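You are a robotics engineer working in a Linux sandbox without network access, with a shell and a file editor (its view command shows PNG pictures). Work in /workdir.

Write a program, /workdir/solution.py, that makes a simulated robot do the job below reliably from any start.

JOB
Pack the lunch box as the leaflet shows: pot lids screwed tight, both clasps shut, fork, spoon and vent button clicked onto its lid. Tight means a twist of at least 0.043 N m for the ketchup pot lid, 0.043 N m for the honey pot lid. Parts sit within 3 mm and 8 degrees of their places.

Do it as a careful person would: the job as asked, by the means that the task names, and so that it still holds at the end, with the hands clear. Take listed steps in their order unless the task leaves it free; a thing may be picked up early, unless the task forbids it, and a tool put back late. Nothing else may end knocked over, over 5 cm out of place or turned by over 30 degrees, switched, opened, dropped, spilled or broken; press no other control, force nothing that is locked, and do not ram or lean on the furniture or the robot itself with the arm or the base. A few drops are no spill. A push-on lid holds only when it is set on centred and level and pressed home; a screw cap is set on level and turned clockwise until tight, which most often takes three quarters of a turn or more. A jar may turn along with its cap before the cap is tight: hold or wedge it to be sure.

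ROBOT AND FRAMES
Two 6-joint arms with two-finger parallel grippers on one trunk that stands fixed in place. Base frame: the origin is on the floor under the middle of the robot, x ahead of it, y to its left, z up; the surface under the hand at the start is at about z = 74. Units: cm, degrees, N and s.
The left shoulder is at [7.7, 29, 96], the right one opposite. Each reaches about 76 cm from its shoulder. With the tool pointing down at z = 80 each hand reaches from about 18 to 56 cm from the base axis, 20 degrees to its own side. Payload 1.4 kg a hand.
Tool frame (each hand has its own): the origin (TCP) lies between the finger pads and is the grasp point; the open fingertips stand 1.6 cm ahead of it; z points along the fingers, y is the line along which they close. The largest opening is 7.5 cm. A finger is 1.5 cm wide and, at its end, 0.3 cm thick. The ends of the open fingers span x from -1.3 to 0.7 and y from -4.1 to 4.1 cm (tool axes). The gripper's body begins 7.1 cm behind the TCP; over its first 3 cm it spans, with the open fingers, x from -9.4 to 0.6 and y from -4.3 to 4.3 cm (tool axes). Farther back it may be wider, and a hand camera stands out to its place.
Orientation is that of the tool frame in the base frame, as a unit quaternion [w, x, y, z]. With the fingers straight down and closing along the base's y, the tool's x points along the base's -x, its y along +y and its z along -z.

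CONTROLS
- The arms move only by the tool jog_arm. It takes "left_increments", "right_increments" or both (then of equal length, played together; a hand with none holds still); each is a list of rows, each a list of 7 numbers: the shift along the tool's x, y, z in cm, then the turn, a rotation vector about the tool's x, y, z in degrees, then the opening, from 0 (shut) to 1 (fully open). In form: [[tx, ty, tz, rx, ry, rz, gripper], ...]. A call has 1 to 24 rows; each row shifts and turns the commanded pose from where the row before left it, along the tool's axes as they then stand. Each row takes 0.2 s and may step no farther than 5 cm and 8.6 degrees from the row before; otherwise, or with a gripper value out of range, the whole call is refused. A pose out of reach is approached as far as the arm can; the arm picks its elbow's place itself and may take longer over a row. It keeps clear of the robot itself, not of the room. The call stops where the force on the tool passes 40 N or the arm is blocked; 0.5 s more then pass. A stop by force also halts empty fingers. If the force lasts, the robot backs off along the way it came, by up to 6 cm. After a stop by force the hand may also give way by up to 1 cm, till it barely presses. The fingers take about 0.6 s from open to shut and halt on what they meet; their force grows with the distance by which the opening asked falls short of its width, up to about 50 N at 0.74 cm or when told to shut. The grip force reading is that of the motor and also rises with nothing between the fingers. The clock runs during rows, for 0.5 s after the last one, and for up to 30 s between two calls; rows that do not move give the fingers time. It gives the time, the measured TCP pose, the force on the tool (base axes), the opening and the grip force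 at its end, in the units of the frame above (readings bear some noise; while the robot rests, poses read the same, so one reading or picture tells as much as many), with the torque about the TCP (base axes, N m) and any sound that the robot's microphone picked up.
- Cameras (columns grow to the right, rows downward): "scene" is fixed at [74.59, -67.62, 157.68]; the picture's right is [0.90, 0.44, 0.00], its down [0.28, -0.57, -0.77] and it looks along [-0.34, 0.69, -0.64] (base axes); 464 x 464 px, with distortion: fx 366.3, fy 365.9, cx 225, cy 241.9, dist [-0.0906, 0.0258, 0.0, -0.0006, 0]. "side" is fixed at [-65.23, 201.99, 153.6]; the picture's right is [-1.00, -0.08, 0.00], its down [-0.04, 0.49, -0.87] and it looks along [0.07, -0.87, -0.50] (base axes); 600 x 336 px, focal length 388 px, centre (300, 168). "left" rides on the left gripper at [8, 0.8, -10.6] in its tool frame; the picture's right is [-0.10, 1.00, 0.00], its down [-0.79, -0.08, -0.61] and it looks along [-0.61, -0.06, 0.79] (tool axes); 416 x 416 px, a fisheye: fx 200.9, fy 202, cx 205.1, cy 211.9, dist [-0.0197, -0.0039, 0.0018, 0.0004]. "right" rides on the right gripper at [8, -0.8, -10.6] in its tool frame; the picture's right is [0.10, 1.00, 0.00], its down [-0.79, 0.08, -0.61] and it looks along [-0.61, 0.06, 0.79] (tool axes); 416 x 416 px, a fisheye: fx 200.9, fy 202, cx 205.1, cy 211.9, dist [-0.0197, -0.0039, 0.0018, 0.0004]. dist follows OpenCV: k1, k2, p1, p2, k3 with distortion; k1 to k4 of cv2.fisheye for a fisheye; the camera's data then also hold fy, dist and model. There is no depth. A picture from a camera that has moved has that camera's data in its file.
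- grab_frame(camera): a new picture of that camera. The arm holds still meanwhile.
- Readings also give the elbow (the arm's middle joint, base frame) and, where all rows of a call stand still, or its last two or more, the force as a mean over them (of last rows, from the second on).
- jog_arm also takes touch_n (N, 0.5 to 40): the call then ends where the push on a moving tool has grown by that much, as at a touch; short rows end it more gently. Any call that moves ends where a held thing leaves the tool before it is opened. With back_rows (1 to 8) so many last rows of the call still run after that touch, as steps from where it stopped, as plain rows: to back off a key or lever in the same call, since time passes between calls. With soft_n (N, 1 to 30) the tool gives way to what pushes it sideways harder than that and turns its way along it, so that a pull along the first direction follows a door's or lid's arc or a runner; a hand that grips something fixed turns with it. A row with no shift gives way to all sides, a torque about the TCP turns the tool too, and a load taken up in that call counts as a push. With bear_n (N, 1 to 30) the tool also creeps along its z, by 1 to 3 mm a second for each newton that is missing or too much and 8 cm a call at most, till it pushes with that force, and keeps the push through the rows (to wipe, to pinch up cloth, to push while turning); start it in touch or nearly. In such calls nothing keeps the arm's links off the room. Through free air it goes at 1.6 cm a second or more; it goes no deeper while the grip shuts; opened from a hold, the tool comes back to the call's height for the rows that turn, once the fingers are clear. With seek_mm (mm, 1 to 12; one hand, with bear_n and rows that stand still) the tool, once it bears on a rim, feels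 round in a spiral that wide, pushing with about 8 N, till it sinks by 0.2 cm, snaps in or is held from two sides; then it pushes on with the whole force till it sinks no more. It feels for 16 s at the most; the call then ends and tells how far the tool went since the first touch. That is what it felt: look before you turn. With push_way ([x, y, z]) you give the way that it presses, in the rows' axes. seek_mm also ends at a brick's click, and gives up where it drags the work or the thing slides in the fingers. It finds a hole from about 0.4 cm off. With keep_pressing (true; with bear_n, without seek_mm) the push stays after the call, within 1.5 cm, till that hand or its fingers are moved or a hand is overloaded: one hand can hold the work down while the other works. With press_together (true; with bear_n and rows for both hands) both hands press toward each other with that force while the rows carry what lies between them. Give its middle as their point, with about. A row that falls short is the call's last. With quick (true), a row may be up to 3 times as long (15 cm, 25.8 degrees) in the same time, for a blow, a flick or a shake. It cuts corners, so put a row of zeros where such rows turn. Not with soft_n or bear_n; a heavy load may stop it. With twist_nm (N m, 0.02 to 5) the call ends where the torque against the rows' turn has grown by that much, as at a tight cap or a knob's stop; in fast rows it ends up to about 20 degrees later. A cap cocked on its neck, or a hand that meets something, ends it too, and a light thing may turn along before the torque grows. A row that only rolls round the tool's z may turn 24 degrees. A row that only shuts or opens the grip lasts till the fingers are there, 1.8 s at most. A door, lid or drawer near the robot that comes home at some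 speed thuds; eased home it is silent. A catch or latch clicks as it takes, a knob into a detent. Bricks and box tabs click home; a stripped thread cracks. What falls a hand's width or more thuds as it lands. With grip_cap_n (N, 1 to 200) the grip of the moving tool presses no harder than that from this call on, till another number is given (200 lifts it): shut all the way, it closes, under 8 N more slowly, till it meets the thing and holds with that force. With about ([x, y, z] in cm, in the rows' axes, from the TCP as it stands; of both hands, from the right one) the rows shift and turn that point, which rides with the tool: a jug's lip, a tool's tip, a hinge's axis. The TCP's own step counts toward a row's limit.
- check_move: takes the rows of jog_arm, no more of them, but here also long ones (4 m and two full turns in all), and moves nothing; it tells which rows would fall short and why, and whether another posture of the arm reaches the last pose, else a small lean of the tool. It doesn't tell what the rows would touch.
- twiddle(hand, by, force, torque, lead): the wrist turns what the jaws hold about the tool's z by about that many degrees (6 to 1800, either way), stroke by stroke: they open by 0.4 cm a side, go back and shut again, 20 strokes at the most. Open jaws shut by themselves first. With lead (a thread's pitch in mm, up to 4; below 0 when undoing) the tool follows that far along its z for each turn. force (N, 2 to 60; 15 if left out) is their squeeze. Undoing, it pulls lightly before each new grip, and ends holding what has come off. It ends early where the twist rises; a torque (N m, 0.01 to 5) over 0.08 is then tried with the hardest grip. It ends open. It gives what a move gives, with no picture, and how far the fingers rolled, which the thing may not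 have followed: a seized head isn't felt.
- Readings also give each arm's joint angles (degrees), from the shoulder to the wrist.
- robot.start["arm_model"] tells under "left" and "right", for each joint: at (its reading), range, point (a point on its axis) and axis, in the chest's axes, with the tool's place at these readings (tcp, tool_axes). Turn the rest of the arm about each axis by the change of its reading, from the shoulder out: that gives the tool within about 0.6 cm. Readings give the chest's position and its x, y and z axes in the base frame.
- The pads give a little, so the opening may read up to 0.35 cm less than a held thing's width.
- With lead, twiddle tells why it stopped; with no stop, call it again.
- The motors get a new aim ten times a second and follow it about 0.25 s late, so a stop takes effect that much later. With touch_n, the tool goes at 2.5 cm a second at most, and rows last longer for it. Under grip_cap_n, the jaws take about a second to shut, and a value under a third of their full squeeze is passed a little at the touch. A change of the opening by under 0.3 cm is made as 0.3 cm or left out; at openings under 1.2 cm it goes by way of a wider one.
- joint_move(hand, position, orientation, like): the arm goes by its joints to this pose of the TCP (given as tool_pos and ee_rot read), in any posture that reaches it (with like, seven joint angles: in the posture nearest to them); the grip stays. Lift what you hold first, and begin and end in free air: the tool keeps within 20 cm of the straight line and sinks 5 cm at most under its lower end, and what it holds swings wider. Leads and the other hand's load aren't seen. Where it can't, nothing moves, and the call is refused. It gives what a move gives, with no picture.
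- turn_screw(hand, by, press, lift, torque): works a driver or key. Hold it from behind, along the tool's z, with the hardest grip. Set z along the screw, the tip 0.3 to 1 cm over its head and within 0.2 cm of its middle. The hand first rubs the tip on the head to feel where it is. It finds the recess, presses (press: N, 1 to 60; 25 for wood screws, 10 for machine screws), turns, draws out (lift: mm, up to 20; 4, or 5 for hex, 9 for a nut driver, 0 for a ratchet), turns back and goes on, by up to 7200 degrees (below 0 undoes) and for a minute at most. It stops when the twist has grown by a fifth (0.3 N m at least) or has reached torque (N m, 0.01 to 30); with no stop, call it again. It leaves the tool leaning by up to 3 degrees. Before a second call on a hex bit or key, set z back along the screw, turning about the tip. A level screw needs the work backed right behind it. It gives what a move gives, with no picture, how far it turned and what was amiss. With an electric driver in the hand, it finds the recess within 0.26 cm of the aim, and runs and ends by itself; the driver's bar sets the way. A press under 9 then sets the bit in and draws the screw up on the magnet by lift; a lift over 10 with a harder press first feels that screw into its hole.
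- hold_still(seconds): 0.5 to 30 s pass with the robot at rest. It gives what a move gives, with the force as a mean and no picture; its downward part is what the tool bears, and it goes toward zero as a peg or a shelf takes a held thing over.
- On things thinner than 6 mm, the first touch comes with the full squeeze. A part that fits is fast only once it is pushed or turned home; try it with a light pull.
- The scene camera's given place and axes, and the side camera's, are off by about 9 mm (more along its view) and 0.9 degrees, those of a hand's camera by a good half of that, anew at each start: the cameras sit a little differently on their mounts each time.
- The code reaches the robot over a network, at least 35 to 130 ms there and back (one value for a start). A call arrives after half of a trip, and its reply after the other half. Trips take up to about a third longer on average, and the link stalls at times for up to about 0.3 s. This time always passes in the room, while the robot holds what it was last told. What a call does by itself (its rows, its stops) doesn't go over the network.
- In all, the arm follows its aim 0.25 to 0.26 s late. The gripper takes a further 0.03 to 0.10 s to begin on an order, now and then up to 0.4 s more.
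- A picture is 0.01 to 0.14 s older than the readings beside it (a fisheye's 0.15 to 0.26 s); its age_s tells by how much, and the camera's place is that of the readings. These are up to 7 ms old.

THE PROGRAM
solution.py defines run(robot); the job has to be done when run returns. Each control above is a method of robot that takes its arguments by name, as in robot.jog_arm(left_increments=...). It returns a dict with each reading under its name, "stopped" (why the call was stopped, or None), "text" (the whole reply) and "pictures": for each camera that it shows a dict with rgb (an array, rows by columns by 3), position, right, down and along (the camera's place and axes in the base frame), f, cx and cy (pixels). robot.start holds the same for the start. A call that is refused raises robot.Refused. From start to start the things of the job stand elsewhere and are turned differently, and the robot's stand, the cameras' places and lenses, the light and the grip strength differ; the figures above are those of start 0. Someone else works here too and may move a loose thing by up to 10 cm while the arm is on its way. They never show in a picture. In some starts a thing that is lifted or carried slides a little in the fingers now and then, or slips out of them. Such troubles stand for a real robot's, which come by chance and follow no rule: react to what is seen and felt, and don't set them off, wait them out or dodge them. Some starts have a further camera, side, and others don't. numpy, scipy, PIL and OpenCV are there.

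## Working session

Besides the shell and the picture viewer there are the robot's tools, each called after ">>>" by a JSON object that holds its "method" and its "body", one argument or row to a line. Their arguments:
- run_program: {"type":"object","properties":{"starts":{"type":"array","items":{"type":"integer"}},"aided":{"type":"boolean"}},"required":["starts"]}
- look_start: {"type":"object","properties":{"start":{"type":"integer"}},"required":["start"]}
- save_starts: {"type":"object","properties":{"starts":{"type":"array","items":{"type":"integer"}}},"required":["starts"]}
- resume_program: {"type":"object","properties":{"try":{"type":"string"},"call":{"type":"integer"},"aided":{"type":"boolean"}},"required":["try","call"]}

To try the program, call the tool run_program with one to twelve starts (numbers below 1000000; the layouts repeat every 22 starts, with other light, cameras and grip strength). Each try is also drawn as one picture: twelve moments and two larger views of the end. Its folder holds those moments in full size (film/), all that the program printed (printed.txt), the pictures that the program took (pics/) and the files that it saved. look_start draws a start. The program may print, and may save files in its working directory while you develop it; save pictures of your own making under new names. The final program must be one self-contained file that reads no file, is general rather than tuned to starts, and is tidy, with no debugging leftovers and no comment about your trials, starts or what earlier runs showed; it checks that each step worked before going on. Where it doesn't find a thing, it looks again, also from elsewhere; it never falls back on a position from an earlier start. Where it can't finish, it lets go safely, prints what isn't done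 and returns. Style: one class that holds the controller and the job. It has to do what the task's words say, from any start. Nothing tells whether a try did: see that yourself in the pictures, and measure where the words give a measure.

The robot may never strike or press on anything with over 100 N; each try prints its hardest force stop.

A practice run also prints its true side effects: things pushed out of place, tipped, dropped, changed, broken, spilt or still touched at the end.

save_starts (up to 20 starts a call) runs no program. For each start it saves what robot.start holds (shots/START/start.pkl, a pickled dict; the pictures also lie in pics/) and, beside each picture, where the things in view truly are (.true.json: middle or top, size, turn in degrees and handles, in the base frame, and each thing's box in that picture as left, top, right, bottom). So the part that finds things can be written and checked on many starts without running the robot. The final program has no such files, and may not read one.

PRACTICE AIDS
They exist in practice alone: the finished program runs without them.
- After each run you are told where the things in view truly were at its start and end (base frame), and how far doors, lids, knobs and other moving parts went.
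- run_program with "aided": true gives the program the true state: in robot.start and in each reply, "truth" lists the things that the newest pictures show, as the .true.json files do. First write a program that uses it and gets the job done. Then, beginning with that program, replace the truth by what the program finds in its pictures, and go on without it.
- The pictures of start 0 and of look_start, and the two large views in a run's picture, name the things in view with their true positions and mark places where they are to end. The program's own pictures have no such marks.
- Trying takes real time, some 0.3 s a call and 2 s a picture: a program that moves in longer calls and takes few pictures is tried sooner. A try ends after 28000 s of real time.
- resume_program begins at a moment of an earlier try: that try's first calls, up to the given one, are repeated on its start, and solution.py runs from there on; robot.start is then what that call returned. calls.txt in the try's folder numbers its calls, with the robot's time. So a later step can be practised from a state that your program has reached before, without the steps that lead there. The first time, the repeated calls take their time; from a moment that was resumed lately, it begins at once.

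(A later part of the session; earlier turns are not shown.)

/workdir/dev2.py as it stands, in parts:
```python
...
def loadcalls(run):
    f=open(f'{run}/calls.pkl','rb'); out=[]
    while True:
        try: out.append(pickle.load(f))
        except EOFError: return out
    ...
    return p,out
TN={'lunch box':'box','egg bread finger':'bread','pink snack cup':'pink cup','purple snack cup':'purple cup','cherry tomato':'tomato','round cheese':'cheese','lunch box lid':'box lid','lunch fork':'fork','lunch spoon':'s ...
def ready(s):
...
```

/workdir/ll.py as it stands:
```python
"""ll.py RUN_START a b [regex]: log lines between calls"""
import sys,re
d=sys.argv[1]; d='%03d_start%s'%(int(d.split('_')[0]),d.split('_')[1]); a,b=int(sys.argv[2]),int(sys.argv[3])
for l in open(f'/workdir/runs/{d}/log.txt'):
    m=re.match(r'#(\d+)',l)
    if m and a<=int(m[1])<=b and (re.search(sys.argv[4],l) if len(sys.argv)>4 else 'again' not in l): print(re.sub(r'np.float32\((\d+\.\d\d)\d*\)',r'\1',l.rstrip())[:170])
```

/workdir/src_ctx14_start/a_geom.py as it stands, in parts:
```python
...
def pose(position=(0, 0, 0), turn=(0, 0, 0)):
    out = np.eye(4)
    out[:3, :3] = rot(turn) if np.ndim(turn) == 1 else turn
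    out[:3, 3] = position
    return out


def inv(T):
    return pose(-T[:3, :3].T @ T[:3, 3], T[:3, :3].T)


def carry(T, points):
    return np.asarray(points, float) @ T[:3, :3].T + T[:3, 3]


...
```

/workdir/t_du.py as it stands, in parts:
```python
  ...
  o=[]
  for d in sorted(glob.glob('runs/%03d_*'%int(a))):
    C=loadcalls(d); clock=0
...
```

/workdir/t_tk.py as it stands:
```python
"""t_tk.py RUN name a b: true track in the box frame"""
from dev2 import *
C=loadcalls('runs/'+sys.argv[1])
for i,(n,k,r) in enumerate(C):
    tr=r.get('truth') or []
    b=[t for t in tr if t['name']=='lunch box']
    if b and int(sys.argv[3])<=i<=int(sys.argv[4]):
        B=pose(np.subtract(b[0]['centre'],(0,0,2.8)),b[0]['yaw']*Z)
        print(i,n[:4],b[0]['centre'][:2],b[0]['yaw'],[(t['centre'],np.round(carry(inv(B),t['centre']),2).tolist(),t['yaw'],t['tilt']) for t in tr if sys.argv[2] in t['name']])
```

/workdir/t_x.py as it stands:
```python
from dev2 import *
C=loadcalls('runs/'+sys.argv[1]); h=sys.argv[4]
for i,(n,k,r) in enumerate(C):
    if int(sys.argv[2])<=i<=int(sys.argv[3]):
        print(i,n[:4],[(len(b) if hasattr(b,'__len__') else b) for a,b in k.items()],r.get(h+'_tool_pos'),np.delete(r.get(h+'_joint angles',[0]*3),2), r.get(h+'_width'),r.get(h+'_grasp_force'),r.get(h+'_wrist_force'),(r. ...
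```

```bash
cd /workdir && python ll.py 53_33 610 790 | cut -c1-170 | head -60; python t_x.py 053_start33 640 670 left | cut -c1-150 | head -3;  python t_tk.py 053_start33 "honey" 630 680 | cut -c1-190 | awk 'NR%3==0'
```

```text
#619 measure honey pot lid [-.03 .01 -.02 .05 -.07 .11] 0.92 0.29
#627 aligned [0.12 .12 1.24 .62 -1.12 .00]
#631 sunk [0.01 .04 .46 -.02 -.32 -.01]
#637 measure honey pot lid [-.00 -.00 -.00 .22 -.02 -.04] 0.90 0.28
#638 aligned [0.07 .08 1.12 .20 -.37 -.07]
#642 sunk [-.20 -.10 .47 -.26 .42 .01]
#648 measure honey pot lid [0.00 .00 -.00 .07 -.03 -.06] 0.93 0.28
#652 aligned [0.18 .15 1.56 .30 -1.11 -.13]
#656 sunk [-.02 -.14 .36 -.49 .01 -.09]
#657 stroke 75 [-.32 .13 -.17 -.58 .44 -74.1] 4.18 [-5.02 4.89 15.3] 0.16
#660 back [-.21 -.16 -.24 .11 .19 44.9]
#662 stroke 195 [0.11 .34 -.68 .70 .64 -74.4] 4.44 [-3.99 2.99 13.8] 0.16
#665 back [0.15 -.37 -.31 -.33 .11 44.5]
#667 TROUBLE the honey pot lid has slipped out of the fingers lose:927 < send:908 < screw:2080 < put:1914 < pack:1899
#717 missing honey pot lid [36.2 -13.2 77.6]
#717 PLAN honey pot lid right 1.56 7.00 0.21
#719 inspect honey pot lid [-.83 .19 .01 .00 .05 .03] 0.69 0.51 (0.93, 215.88)
#719 PLAN honey pot lid right 1.46 7.00 0.21
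#721 inspect honey pot lid [-.17 -.06 -.00 .04 -.02 .09] 0.57 0.36 (0.79, 181.79)
#721 PLAN honey pot lid right 1.58 7.00 0.19
#723 inspect honey pot lid [0.09 .06 -.01 .03 .04 .70] 0.72 0.46 (0.88, 181.28)
#737 TROUBLE the fingers do not get down beside the honey pot lid pick:1784 < fetch:1884 < put:1908 < pack:1899 < attempt:2219
#785 nobox (0.01, 3.16)
#785 PLAN honey pot lid right 1.50 0.00 0.22
#787 inspect honey pot lid [0.12 -.15 -.01 .05 -.03 -.37] 0.67 0.33 (0.89, 156.35)
640 jog_ [2] [35.65, -12.1, 80.88] [54.4 52.  68.7 38.2 90.8  7.9] 4.18 22.6 [-5.7, 10.6, 3.1] 
641 jog_ [2] [35.72, -12.1, 80.86] [54.3 52.2 68.5 38.4 90.8  7.9] 4.18 22.5 [-1.5, 1.8, 4.5] 
642 jog_ [2] [35.67, -12.14, 80.83] [54.4 52.2 68.4 38.4 90.8  7.9] 4.18 23.0 [-3.2, 4.4, 5.1] 
632 jog_ [39.8, -4.7] -91.0 [([36.1, -12.5, 76.9], [7.86, -3.56, 2.1], 132.0, 0), ([35.9, -11.9, 79.4], [7.27, -3.77, 4.6], -21.0, 1)]
635 jog_ [39.8, -4.7] -91.0 [([36.1, -12.5, 76.9], [7.86, -3.56, 2.1], 132.0, 0), ([36.2, -12.3, 79.9], [7.66, -3.47, 5.1], -21.0, 1)]
638 jog_ [39.8, -4.7] -91.0 [([36.1, -12.5, 76.9], [7.86, -3.56, 2.1], 132.0, 0), ([36.0, -12.1, 79.7], [7.47, -3.67, 4.9], -21.0, 1)]
641 jog_ [39.8, -4.7] -90.0 [([36.1, -12.6, 76.9], [7.9, -3.7, 2.1], 132.0, 0), ([36.0, -12.0, 79.2], [7.3, -3.8, 4.4], -21.0, 0)]
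644 jog_ [39.8, -4.7] -90.0 [([36.1, -12.6, 76.9], [7.9, -3.7, 2.1], 132.0, 0), ([35.9, -11.8, 79.7], [7.1, -3.9, 4.9], -21.0, 0)]
647 jog_ [39.8, -4.7] -90.0 [([36.1, -12.6, 76.9], [7.9, -3.7, 2.1], 132.0, 0), ([36.2, -12.3, 80.1], [7.6, -3.6, 5.3], -21.0, 2)]
650 jog_ [39.8, -4.7] -90.0 [([36.1, -12.6, 76.9], [7.9, -3.7, 2.1], 132.0, 0), ([36.2, -12.3, 80.1], [7.6, -3.6, 5.3], -21.0, 2)]
653 jog_ [39.8, -4.7] -90.0 [([36.1, -12.6, 76.9], [7.9, -3.7, 2.1], 132.0, 0), ([36.1, -12.5, 80.1], [7.8, -3.7, 5.3], -21.0, 2)]
656 jog_ [39.8, -4.7] -90.0 [([36.1, -12.6, 76.9], [7.9, -3.7, 2.1], 132.0, 0), ([35.9, -12.2, 79.1], [7.5, -3.9, 4.3], -21.0, 3)]
659 jog_ [39.8, -4.7] -91.0 [([36.1, -12.6, 76.9], [7.96, -3.56, 2.1], 65.0, 0), ([36.4, -12.1, 78.8], [7.46, -3.27, 4.0], -90.0, 26)]
662 jog_ [39.8, -4.7] -91.0 [([36.1, -12.4, 76.9], [7.76, -3.57, 2.1], -44.0, 0), ([36.5, -12.8, 78.8], [8.16, -3.16, 4.0], 175.0, 23)]
665 jog_ [39.8, -4.7] -91.0 [([36.2, -12.4, 77.0], [7.76, -3.47, 2.2], -38.0, 2), ([36.7, -12.7, 78.9], [8.05, -2.96, 4.1], -172.0, 22)]
668 jog_ [39.8, -4.7] -91.0 [([36.9, -12.1, 77.9], [7.45, -2.77, 3.1], -171.0, 41), ([33.6, -10.9, 77.4], [6.31, -6.09, 2.6], -108.0, 82)]
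671 jog_ [39.8, -4.7] -91.0 [([36.4, -12.0, 77.4], [7.36, -3.27, 2.6], -142.0, 20), ([33.6, -10.9, 77.5], [6.31, -6.09, 2.7], -108.0, 81)]
674 jog_ [39.8, -4.7] -91.0 [([36.4, -12.0, 77.4], [7.36, -3.27, 2.6], -142.0, 20), ([33.6, -10.9, 77.5], [6.31, -6.09, 2.7], -108.0, 81)]
677 grab [39.8, -4.7] -91.0 [([36.4, -12.0, 77.4], [7.36, -3.27, 2.6], -142.0, 20), ([33.6, -10.9, 77.5], [6.31, -6.09, 2.7], -108.0, 81)]
680 jog_ [39.8, -4.7] -91.0 [([36.4, -12.0, 77.4], [7.36, -3.27, 2.6], -142.0, 20), ([33.6, -10.9, 77.5], [6.31, -6.09, 2.7], -108.0, 81)]
```

```bash
cd /workdir && python ll.py 53_33 500 620 | cut -c1-170 | head -30; grep -h "END.*pot [0-9]" runs/05[0-3]*/log.txt | sed 's/.*END //' | cut -c1-120 | head -50
```

```text
#501 slid? [-.03 .01 .15 .38 .63 -.08] 0.75 0.60
#501 measure tomato [-.03 .01 .15 .38 .63 -.08] 0.72 0.28
#501 anew [-.27 .07 .09 .89 -.24 -.08]
#510 hangs [0.05 -.01 -.49 .49 -1.14 -.10]
#510 put [0.05 -.01 -.19 .49 -1.14 -.10] 64.69 0
#515 inspect tomato [0.14 .05 .11 -.51 .18 -.30] 0.75 0.35 (0.98, 242.91)
#515 inspect tomato [0.14 .05 .11 -.51 .18 -.30] 0.75 0.35 (0.97, 345.35)
#515 END tomato 0.65 [0.12 .12 .11 -.51 .18 -.30] [0.04 3.70 .80 96.0 .00]
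#515 SAVED honey pot
#515 PLAN honey pot right 0.59 0.00 1.50
#517 locate honey pot [-.05 -.03 -.09 -.08 .29 -2.11] 0.07 0.78 0.36
#523 down [-.17 -.03 -.04 -.01 .43 .04]
#524 picked [-.10 -.07 .03 .01 .24 .05] 4.03 9.50
#528 measure honey pot [-.01 .02 -.00 -.36 .07 .01] 0.90 0.52
#532 slid? [-.00 .06 .03 -1.27 1.65 .02] 0.67 0.64
#532 measure honey pot [-.00 .04 -.00 -.87 .01 -.09] 0.66 0.40
#533 aligned [-.10 .19 .89 .71 .90 -.02]
#535 sunk [0.05 -.05 .03 -.29 .37 -.04]
#535 put [0.05 -.05 .03 -.29 .37 -.04] 100.31 0.56
#540 inspect honey pot [-.13 .03 .09 1.81 4.67 1.24] 0.82 0.55 (0.80, 185.73)
#540 inspect honey pot [-.13 .03 .09 1.81 4.67 1.24] 0.82 0.55 (0.95, 167.07)
#540 END honey pot 0.46 [0.01 -.02 .08 1.81 4.67 1.24] [7.87 -3.66 .40 -137.0 .00]
#540 SAVED ketchup pot
#540 PLAN ketchup pot right 0.56 7.00 1.50
#542 locate ketchup pot [-.09 -.01 .01 .00 -.12 -1.25] 0.15 0.89 0.41
#546 down [-.01 -.10 -.00 -.37 -.28 .02]
#547 picked [0.00 -.12 .00 -.36 -.24 -.04] 3.98 9.90
#550 measure ketchup pot [-.01 .01 .06 .26 .01 .17] 0.86 0.49
#556 slid? [-.01 .09 -.12 -3.26 -.77 .50] 0.72 0.66
#556 measure ketchup pot [-.03 .07 -.02 -2.06 -.03 .19] 0.73 0.49
honey pot 1.19 [-.06 -.01 -.00 5.34 4.72 -1.23] [7.88 -3.68 .40 -137.0 .00]
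honey pot 0.60 [-.04 -.07 -.03 .30 .98 .17] [7.75 -3.73 .40 -135.0 .00]
ketchup pot 0.47 [-.06 -.01 .10 1.79 -.50 .69] [7.73 3.57 .40 72.0 .00]
honey pot 0.46 [-.03 -.03 .01 1.94 1.64 -.34] [7.80 -3.60 .40 -132.0 .00]
ketchup pot 0.86 [0.00 -.00 .00 4.76 2.05 -.08] [7.80 3.50 .40 -47.0 .00]
honey pot 0.76 [-.04 .05 .10 -2.94 -3.51 -1.58] [7.72 -3.57 .40 -115.0 .00]
ketchup pot 0.55 [-.12 .02 .13 -.07 .34 -.27] [7.68 3.64 .40 -111.0 .00]
honey pot 0.48 [-.00 -.07 .07 .11 .07 .49] [7.74 -3.67 .40 32.0 .00]
ketchup pot 0.70 [0.02 -.02 .08 3.03 2.91 1.05] [7.82 3.59 .40 -171.0 .00]
honey pot 0.36 [-.03 -.02 .03 -1.06 -1.08 -.65] [7.76 -3.73 .40 -102.0 .00]
ketchup pot 0.66 [-.08 .00 .05 2.96 -2.61 -1.32] [7.76 3.44 .40 -22.0 .00]
honey pot 0.69 [0.00 .08 .13 -1.05 1.17 -.97] [7.84 -3.44 .40 -2.00 .00]
ketchup pot 0.32 [-.06 -.01 .03 -.91 -.89 .87] [7.76 3.57 .40 41.0 .00]
honey pot 0.40 [-.06 -.02 .07 .06 -1.24 .59] [7.79 -3.69 .40 109.0 .00]
ketchup pot 0.36 [-.08 -.02 .10 1.42 -1.26 -.41] [7.79 3.54 .40 129.0 .00]
honey pot 0.44 [-.01 -.00 .03 2.70 1.88 .08] [7.72 -3.66 .40 -174.0 .00]
ketchup pot 0.36 [0.03 -.01 .06 2.56 2.48 .39] [7.80 3.55 .40 -75.0 .00]
honey pot 0.45 [-.02 -.05 .08 1.16 .21 -.38] [7.79 -3.69 .40 -167.0 .00]
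ketchup pot 0.40 [0.02 .01 .08 4.28 -1.12 .50] [7.89 3.50 .40 169.0 .00]
honey pot 0.43 [0.01 -.02 -.01 .85 .91 .67] [7.78 -3.64 .40 -11.0 .00]
ketchup pot 0.43 [-.03 -.05 .11 2.68 1.78 .01] [7.80 3.54 .40 -44.0 .00]
honey pot 0.79 [-.05 -.03 .05 -1.27 -.73 -.01] [7.74 -3.55 .40 52.0 .00]
ketchup pot 0.34 [-.04 -.01 .11 1.52 -2.33 -.73] [7.66 3.65 .40 -77.0 .00]
honey pot 0.75 [0.02 .02 .07 -3.53 -1.40 -1.25] [7.82 -3.59 .40 93.0 .00]
ketchup pot 0.48 [-.01 -.08 .08 -4.29 2.70 -.08] [7.94 3.58 .40 -130.0 .00]
honey pot 0.51 [-.01 -.07 -.02 .94 1.07 .40] [7.84 -3.57 .40 -180.0 .00]
ketchup pot 0.45 [0.00 -.05 .05 1.56 1.78 1.47] [7.76 3.63 .40 -106.0 .00]
honey pot 0.46 [-.02 -.03 -.09 2.31 1.61 -1.34] [7.80 -3.70 .40 -63.0 .00]
ketchup pot 0.51 [0.01 -.01 .02 1.50 -.32 .63] [7.80 3.60 .40 82.0 .00]
honey pot 0.53 [0.01 -.03 .02 -1.29 1.59 -.86] [7.80 -3.64 .40 129.0 .00]
ketchup pot 0.54 [-.09 -.05 .06 -3.23 4.97 2.68] [7.84 3.62 .40 10.0 .00]
honey pot 0.38 [-.00 -.03 .11 -.61 -.55 1.25] [7.77 -3.67 .40 -164.0 .00]
ketchup pot 0.45 [-.00 -.01 .07 3.99 2.93 1.66] [7.84 3.54 .40 -9.00 .00]
honey pot 0.46 [0.01 -.02 .08 1.81 4.67 1.24] [7.87 -3.66 .40 -137.0 .00]
ketchup pot 0.38 [0.01 -.02 .13 2.92 1.57 .86] [7.74 3.54 .40 -57.0 .00]
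honey pot 0.69 [-.15 -.01 -.22 -.76 1.53 -.10] [7.67 -3.69 .40 32.0 .00]
ketchup pot 0.90 [0.03 -.20 .29 6.68 .74 .93] [7.78 3.22 .40 114.0 180.0]
honey pot 0.35 [-.05 -.02 .03 .24 -1.03 -.79] [7.73 -3.56 .40 9.00 .00]
ketchup pot 0.55 [0.02 -.01 .05 3.56 .45 .11] [7.79 3.54 .40 34.0 .00]
honey pot 0.36 [-.08 -.00 -.04 2.52 2.48 .05] [7.80 -3.64 .40 -133.0 .00]
ketchup pot 0.40 [-.06 .04 .02 1.89 -.18 .33] [7.71 3.57 .40 91.0 .00]
honey pot 0.38 [0.00 -.06 .07 -.67 .58 1.12] [7.77 -3.67 .40 -5.00 .00]
ketchup pot 0.53 [-.05 -.06 .09 .07 -1.88 .42] [7.74 3.54 .40 22.0 .00]
```

```bash
cd /workdir && python ll.py 53_33 557 650 | cut -c1-170 | head -30; python vv.py 053_start33 619 637 648 raw 2>&1 | tail -2; cat vv.py
```

```text
#558 aligned [-.12 .25 1.07 .51 1.75 -.01]
#560 sunk [0.03 -.01 -.05 -.28 1.40 -.03]
#560 put [0.03 -.01 -.05 -.28 1.40 -.03] 88.01 0.56
#565 inspect ketchup pot [-.04 .06 .13 2.92 1.57 .86] 0.77 0.49 (0.99, 317.82)
#565 inspect ketchup pot [-.04 .06 .13 2.92 1.57 .86] 0.77 0.49 (0.95, 239.20)
#565 END ketchup pot 0.38 [0.01 -.02 .13 2.92 1.57 .86] [7.74 3.54 .40 -57.0 .00]
#565 SAVED honey pot lid
#566 PLAN honey pot lid left 2.52 21.00 1.50
#569 locate honey pot lid [0.16 -.05 .03 -.56 -3.04 4.18] 15.99 0.97 0.28
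#573 down [0.05 .04 .09 -.08 -.14 .38]
#574 picked [0.06 .03 .06 -.13 -.14 .46] 4.18 19.80
#578 measure honey pot lid [0.10 .01 -.05 -1.49 .57 .79] 0.96 0.40
#582 measure honey pot lid [-.01 .00 -.01 -.52 -.03 .25] 0.93 0.22
#583 aligned [0.19 .16 1.53 .65 -.42 -.11]
#587 sunk [0.01 .08 .51 -.06 .31 -.10]
#594 measure honey pot lid [-.01 -.00 -.01 .02 -.04 -.02] 0.93 0.28
#601 aligned [0.12 .12 1.36 .21 -.59 .11]
#605 sunk [-.10 -.05 .43 -.70 .56 .20]
#619 measure honey pot lid [-.03 .01 -.02 .05 -.07 .11] 0.92 0.29
#627 aligned [0.12 .12 1.24 .62 -1.12 .00]
#631 sunk [0.01 .04 .46 -.02 -.32 -.01]
#637 measure honey pot lid [-.00 -.00 -.00 .22 -.02 -.04] 0.90 0.28
#638 aligned [0.07 .08 1.12 .20 -.37 -.07]
#642 sunk [-.20 -.10 .47 -.26 .42 .01]
#648 measure honey pot lid [0.00 .00 -.00 .07 -.03 -.06] 0.93 0.28
"""vv.py RUN n.. : views noted at these call numbers, with the models drawn"""
from dev2 import *
run=sys.argv[1]; want=[int(a) for a in sys.argv[2:] if a.isdigit()]; Z_=[float(a[1:]) for a in sys.argv[2:] if a[0]=='z']; f=open(f'runs/{run}/views.pkl','rb'); ims=[]
while True:
    try: d=pickle.load(f)
    except EOFError: break
    if d['n'] not in want: continue
    d['pic']['rgb']=cv2.imdecode(d['pic']['rgb'],1); v=make_view(d['pic'],d['T'],d['gains']); v.blockers=[(b,d['tool']) for b in gripper(round(d['width'],1))]
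    it=[(KINDS[d['part'][0]].bodies,d['part'][1])] if d['part'] else []
    if Z_: im=zoom(v,carry(d['part'][1],.5*Z),Z_[0],items=it if 'raw' not in sys.argv else [],n=400)
    else: im=cv2.resize(draw(v,it+[([BOX_SHELL],d['things'][0][1])],2),(500,500),interpolation=cv2.INTER_AREA)
    ims.append(label(im,d['line'][:28]))
sheet(ims,min(len(ims),4 if Z_ else 3))
```

```bash
cd /workdir && python vv.py 053_start33 582 594 619 637 648; python t_tk.py 053_start33 "honey" 582 632 | cut -c1-190 | awk 'NR%4==1'; python t_x.py 053_start33 582 606 left | cut -c1-150
```

```text
582 grab [39.8, -4.7] -91.0 [([36.0, -12.5, 76.9], [7.87, -3.66, 2.1], 132.0, 0), ([36.2, -12.4, 80.1], [7.76, -3.47, 5.3], -22.0, 1)]
586 jog_ [39.8, -4.7] -91.0 [([36.1, -12.5, 76.9], [7.86, -3.56, 2.1], 132.0, 1), ([36.2, -12.2, 79.2], [7.56, -3.47, 4.4], -21.0, 1)]
590 jog_ [39.8, -4.7] -91.0 [([36.0, -12.5, 76.9], [7.87, -3.66, 2.1], 132.0, 0), ([36.3, -12.2, 80.1], [7.56, -3.37, 5.3], -22.0, 1)]
594 grab [39.8, -4.7] -91.0 [([36.0, -12.5, 76.9], [7.87, -3.66, 2.1], 132.0, 0), ([36.3, -12.3, 80.1], [7.66, -3.37, 5.3], -21.0, 1)]
598 jog_ [39.8, -4.7] -91.0 [([36.0, -12.5, 76.9], [7.87, -3.66, 2.1], 132.0, 0), ([36.1, -12.2, 79.9], [7.56, -3.57, 5.1], -21.0, 1)]
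602 jog_ [39.8, -4.7] -91.0 [([36.0, -12.5, 76.9], [7.87, -3.66, 2.1], 132.0, 0), ([36.1, -12.1, 79.5], [7.46, -3.57, 4.7], -21.0, 1)]
606 jog_ [39.8, -4.7] -91.0 [([36.1, -12.5, 76.9], [7.86, -3.56, 2.1], 132.0, 0), ([36.0, -11.9, 79.2], [7.27, -3.67, 4.4], -21.0, 1)]
610 jog_ [39.8, -4.7] -91.0 [([36.1, -12.5, 76.9], [7.86, -3.56, 2.1], 132.0, 0), ([36.2, -12.1, 79.9], [7.46, -3.47, 5.1], -21.0, 1)]
614 jog_ [39.8, -4.7] -91.0 [([36.1, -12.5, 76.9], [7.86, -3.56, 2.1], 132.0, 0), ([36.3, -12.3, 79.9], [7.66, -3.37, 5.1], -21.0, 2)]
618 jog_ [39.8, -4.7] -91.0 [([36.1, -12.5, 76.9], [7.86, -3.56, 2.1], 132.0, 0), ([36.2, -12.2, 79.7], [7.56, -3.47, 4.9], -21.0, 2)]
622 jog_ [39.8, -4.7] -91.0 [([36.1, -12.5, 76.9], [7.86, -3.56, 2.1], 132.0, 0), ([36.2, -12.2, 79.7], [7.56, -3.47, 4.9], -21.0, 2)]
626 jog_ [39.8, -4.7] -91.0 [([36.1, -12.5, 76.9], [7.86, -3.56, 2.1], 132.0, 0), ([36.3, -12.4, 79.8], [7.76, -3.37, 5.0], -21.0, 2)]
630 jog_ [39.8, -4.7] -91.0 [([36.1, -12.5, 76.9], [7.86, -3.56, 2.1], 132.0, 0), ([36.1, -12.2, 79.2], [7.56, -3.57, 4.4], -21.0, 1)]
582 grab [4] None [0 0] None None None 
583 jog_ [2] [36.2, -12.33, 81.9] [54.1 51.3 68.  38.4 90.6  7.6] 4.18 19.9 [-1.1, 1.4, 0.5] 
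584 jog_ [2] [36.07, -12.12, 80.93] [54.  52.2 68.3 38.1 90.5  7.6] 4.18 19.6 [-2.9, 3.2, 2.3] 
585 jog_ [2] [36.11, -12.16, 80.9] [54.  52.3 68.1 38.1 90.5  7.6] 4.18 19.2 [-4.1, 3.9, 2.8] 
586 jog_ [2] [36.11, -12.17, 80.88] [54.  52.4 68.1 38.  90.6  7.6] 4.18 19.4 [-2.3, 4.1, 5.2] 
587 jog_ [2] [36.13, -12.19, 80.87] [54.  52.6 67.7 38.3 90.4  7.6] 4.18 19.6 [-3.7, 4.2, 5.4] 
588 jog_ [4] [35.93, -11.94, 81.14] [54.  52.5 67.2 39.9 90.4  7.5] 4.18 19.6 [-1.3, 0.5, -2.2] 
589 jog_ [4] [36.02, -12.06, 81.45] [54.  52.4 66.7 40.2 90.5  7.6] 4.18 19.7 [0.6, 1.3, -2.5] 
590 jog_ [3] [36.24, -12.32, 81.96] [54.  52.  66.3 40.1 90.5  7.1] 4.18 19.8 [1.7, -1.5, -2.0] 
591 jog_ [2] [36.09, -12.23, 81.74] [54.  51.3 68.2 38.4 90.4  7.8] 4.18 19.8 [3.7, -4.5, 0.1] 
592 jog_ [2] [36.11, -12.22, 81.72] [54.  51.4 68.2 38.4 90.4  7.9] 4.18 20.0 [1.2, -1.0, -0.9] 
593 jog_ [2] [36.22, -12.33, 81.85] [54.  51.4 67.9 38.5 90.4  7.9] 4.18 19.8 [-2.5, 2.8, -1.6] 
594 grab [4] None [0 0] None None None 
595 jog_ [2] [36.07, -12.25, 81.74] [54.  51.3 68.2 38.5 90.3  7.8] 4.18 19.7 [1.3, -2.4, -0.4] 
596 jog_ [2] [36.1, -12.23, 81.74] [53.9 51.3 68.2 38.5 90.3  7.8] 4.18 19.2 [0.9, -1.6, -0.9] 
597 jog_ [2] [36.16, -12.35, 81.78] [54.  51.3 68.2 38.2 90.2  7.8] 4.18 19.1 [3.4, -4.7, 0.0] 
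598 jog_ [2] [36.06, -12.21, 81.68] [54.  51.3 68.3 38.4 90.3  7.8] 4.18 19.4 [0.5, -1.7, -0.1] 
599 jog_ [2] [36.1, -12.25, 81.72] [53.9 51.3 68.2 38.4 90.2  7.8] 4.18 19.3 [0.5, -2.0, -1.5] 
600 jog_ [2] [36.11, -12.25, 81.72] [53.9 51.3 68.2 38.4 90.2  7.8] 4.18 19.7 [-1.2, 0.7, -1.2] 
601 jog_ [2] [36.12, -12.29, 81.75] [54.  51.3 68.2 38.3 90.3  7.8] 4.18 19.5 [0.5, -0.6, -0.9] 
602 jog_ [2] [36.0, -12.13, 81.18] [54.  51.9 68.2 38.4 90.3  7.9] 4.18 19.3 [-1.8, 1.8, 1.9] 
603 jog_ [2] [35.98, -12.07, 80.87] [53.9 52.3 68.2 38.3 90.2  7.8] 4.18 19.6 [-2.8, 3.0, 3.4] 
604 jog_ [2] [35.96, -12.1, 80.85] [54.  52.4 68.  38.5 90.3  7.9] 4.18 19.0 [-4.7, 5.1, 4.2] 
605 jog_ [2] [35.98, -12.13, 80.85] [54.  52.9 67.1 39.2 90.2  7.9] 4.18 19.8 [-1.7, 2.1, 6.0] 
606 jog_ [4] [35.86, -12.0, 81.02] [54.  52.8 66.9 40.  90.3  8. ] 4.18 20.2 [-0.6, 1.7, -1.3] 
```

View /workdir/v/a.png

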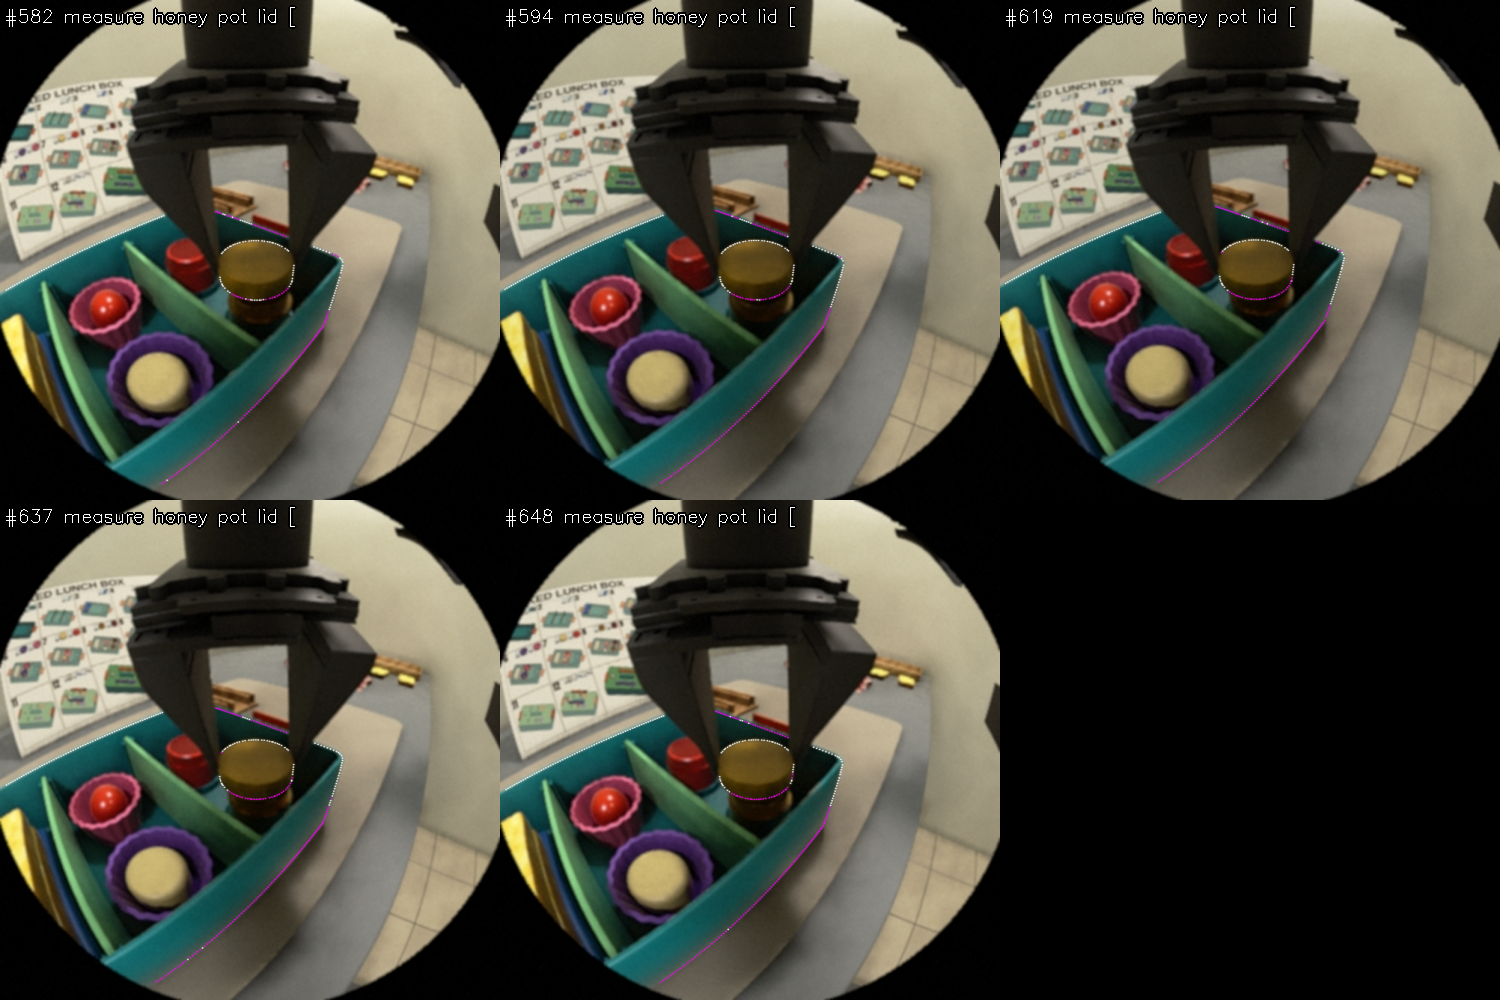

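```bash
cd /workdir && cat > t_pl3.py <<'E'
"""t_pl3.py RUNNOS: believed minus true place of pot lids at each 'sunk'"""
from dev2 import *
import glob,re
vec=lambda s:np.array([float(x) for x in s.split()])
for no in sys.argv[1:]:
  for d in sorted(glob.glob('runs/%03d_*'%int(no))):
    C=loadcalls(d); pots={}; cur=None; o=[]
    for l in open(d+'/log.txt'):
        m=re.match(r'#(\d+) END (\w+) pot [\d.]+ \[(.*?)\]',l)
        if m: pots[m[2]]=vec(m[3])
        m=re.match(r'#(\d+) PLAN (.*) (left|right) \S+ (\S+)',l)
        if m:
            cur=m[2]
            if cur.endswith('pot lid'): o.append('\n  %s %s p%s'%(cur[:3],m[3][0],m[4][:2]))
        m=re.match(r'#(\d+) sunk \[(.*?)\]',l)
        if m and cur and cur.endswith('pot lid') and cur.split()[0] in pots:
            a=vec(m[2]); k=cur.split()[0]; tr=C[int(m[1])][2].get('truth') or []
            b=[t for t in tr if t['name']=='lunch box']; t=[t for t in tr if t['name']==cur]; p=[t for t in tr if t['name']==cur[:-4]]
            if not(b and t and p): o.append('?%.2f'%a[2]); continue
            B=pose(np.subtract(b[0]['centre'],(0,0,2.8)),b[0]['yaw']*Z)
            rel=carry(inv(B),t[0]['centre'])-carry(inv(B),p[0]['centre'])
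            o.append('z%.2f true(%.2f %.2f %.1f) e(%.2f %.2f)'%(a[2],*rel,*(a[:2]-rel[:2])))
    print(d[5:],' '.join(o).replace('0.','.'))
E
python t_pl3.py 50 52 53
```

```text
050_start14 
  hon l p21 z.05 true(.00 .00 1.8) e(-.14 -.06) 
  ket r p21 z.08 true(.00 .00 1.7) e(.05 -.20)
050_start15 
  ket l p.
050_start16 
  hon l p28 z.37 true(-.20 .00 2.2) e(.27 .06) 
  ket r p14 z.00 true(.00 .00 1.7) e(.03 -.23)
050_start17 
  hon l p21 z.41 true(.09 .04 2.2) e(-.08 -.00) z-.12 true(.00 .00 1.8) e(-.02 .18) 
  ket l p7. z.03 true(.00 .00 1.8) e(.06 .05)
050_start18 
  hon l p7. z.43 true(.04 -.09 2.2) e(.00 .19) z-.04 true(.00 .00 1.7) e(.02 .06) 
  ket l p21 z.04 true(.00 .00 1.7) e(-.06 -.19)
050_start19 
  hon l p14 z.06 true(.00 .00 1.7) e(-.13 -.03) 
  ket l p21 z-.02 true(.00 .00 1.8) e(-.15 -.09)
050_start20 
050_start21 
  hon l p7. z.06 true(.00 .00 1.8) e(.11 .11) 
  ket l p. z.10 true(.00 .00 1.8) e(.16 .19)
052_start0 
  hon l p14 z.05 true(.00 .00 1.7) e(-.12 -.03) 
  ket l p7. 
  ket l p7. 
  ket l p14 
  ket r p14 z.08 true(-.09 .04 1.8) e(.13 -.11)
052_start1 
  hon l p21 z.42 true(-.10 -.02 2.2) e(.13 -.01) z.45 true(-.19 -.04 2.3) e(.17 -.06) z.04 true(.00 .00 1.8) e(.06 -.15) 
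  ket r p14 z.05 true(.00 .00 1.8) e(.09 -.19)
052_start3 
  hon r p21 z.08 true(.09 -.04 1.8) e(-.10 -.08) 
  ket l p14 
  ket r p7. z.01 true(.00 .00 1.8) e(-.02 -.15)
052_start4 
  hon l p14 z-.08 true(.10 -.02 1.8) e(-.09 .02) 
  ket l p21 z-.03 true(.00 .00 1.7) e(-.05 -.05)
052_start5 
052_start6 
  hon l p14 z-.10 true(.00 .00 1.7) e(-.04 -.00) 
  ket l p21 z.02 true(.00 .00 1.7) e(-.08 -.06)
052_start7 
  hon l p14 z.48 true(.05 -.13 2.2) e(-.06 .15) z.04 true(.00 .00 1.8) e(.08 .04) 
  ket l p7. 
  ket l p7. 
  ket l p7. 
  ket l p7. z.48 true(-.43 -.47 2.0) e(.26 .39) z.23 true(-.25 -.32 2.0) e(.23 .36)
052_start8 
  hon r p21 z.13 true(.00 .00 1.8) e(.09 -.12) 
  ket l p35 z.11 true(.10 -.02 1.7) e(-.16 .01)
053_start24 
  hon l p. 
  hon r p21 z.06 true(.00 .00 1.8) e(.04 -.28) 
  ket r p14 z.04 true(.00 .00 1.8) e(.04 -.16)
053_start31 
  hon l p7. z.17 true(.00 .00 1.8) e(.15 .09) 
  ket l p7. z.53 true(-.26 -.11 2.2) e(.36 .17) z.45 true(-.30 -.20 2.2) e(.37 .22) z.49 true(-.26 -.11 2.2) e(.33 .19) z.45 true(-.34 -.29 2.2) e(.35 .21) z.47 true(-.21 -.24 2.2) e(.41 .19) z.36 true(-.17 -.15 2.1) e(.36 .25)
053_start32 
  hon l p21 z.04 true(.00 .00 1.7) e(-.08 -.09) 
  ket r p7. z.22 true(-.10 .10 1.9) e(.12 -.15)
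053_start33 
  hon l p21 z.51 true(-.40 .09 2.3) e(.41 -.01) z.43 true(-.50 -.01 2.3) e(.40 -.04) z.46 true(-.40 -.01 2.3) e(.41 .05) z.47 true(-.60 -.10 2.3) e(.40 .00) z.36 true(-.40 -.20 2.2) e(.38 .06) 
  hon r p7. 
  hon r p7. 
  hon r p7. 
  hon r p. 
  hon l p21 
  hon r p14 
  hon r p7. z.38 true(-.88 -1.82 -2.3) e(.15 2.41) 
  ket r p28 z.10 true(.00 .00 1.7) e(.06 -.17)
053_start34 
  hon l p21 z.39 true(-.35 -.07 2.3) e(.34 .11) 
  ket r p14 z.48 true(-.01 .22 2.3) e(.02 -.32) z.50 true(.03 .32 2.3) e(-.10 -.32) z.49 true(.10 .50 2.3) e(-.02 -.35) z.49 true(-.05 .13 2.3) e(-.07 -.32) z.54 true(.08 .18 2.3) e(.00 -.32) z.55 true(-.07 .35 2.3) e(-.06 -.28) 
  ket r p14 z.50 true(.03 .32 2.3) e(-.05 -.32) z.52 true(.03 .32 2.3) e(-.03 -.37) z.54 true(.06 .41 2.3) e(-.02 -.32) z.48 true(-.05 .13 2.3) e(-.06 -.27) z.54 true(.09 -.04 2.3) e(-.11 -.19) z.51 true(-.11 .26 2.3) e(-.05 -.21) 
  ket r p14 z.47 true(.08 .18 2.3) e(-.09 -.20) z.50 true(.08 .18 2.3) e(-.09 -.24) z.49 true(.06 .41 2.3) e(-.03 -.18) z.50 true(.00 .00 2.3) e(-.12 -.22) z.52 true(.13 .05 2.3) e(-.08 -.16) z.52 true(.03 .32 2.3) e(-.15 -.24) 
  ket r p14 z.48 true(.04 .09 2.3) e(-.05 -.17) z.51 true(.04 .09 2.3) e(-.10 -.15) z.51 true(.08 .18 2.3) e(-.06 -.14) z.53 true(.00 .00 2.3) e(-.10 -.10) z.49 true(.17 .15 2.3) e(-.14 -.13) z.49 true(.08 .18 2.3) e(-.16 -.07) 
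  ket r p14 z.52 true(.13 .05 2.3) e(-.13 -.11) z.52 true(.13 .05 2.3) e(-.16 -.06) z.48 true(.22 .01 2.3) e(-.18 .02) z.50 true(.05 -.13 2.3) e(-.21 -.02) z.56 true(.24 -.21 2.3) e(-.20 -.06) z.50 true(.04 .09 2.3) e(-.21 -.02) 
  ket r p14 z.50 true(.13 .05 2.3) e(-.17 -.09) z.50 true(.17 .15 2.3) e(-.22 -.08) z.52 true(.22 .01 2.3) e(-.18 -.02) z.47 true(.05 -.13 2.3) e(-.18 -.04) z.54 true(.24 -.21 2.3) e(-.23 -.00) z.54 true(.09 -.04 2.3) e(-.27 .03)
053_start35 
  hon l p14 z-.05 true(.09 -.04 1.7) e(-.13 .11) 
  ket l p7. 
  ket l p14 
  ket r p14 z.06 true(-.06 .13 1.7) e(.10 -.31)
053_start36 
  hon l p21 z-.02 true(-.09 .04 1.8) e(.08 -.09) 
  ket r p21 z.06 true(.00 .00 1.8) e(.01 -.20)
053_start37 
  ket l p. 
  hon l p7. z.50 true(.00 -.20 2.3) e(-.11 .06) z.04 true(.10 .00 1.8) e(-.17 -.04) 
  ket l p21 z.05 true(.00 .00 1.8) e(-.09 -.06)
```

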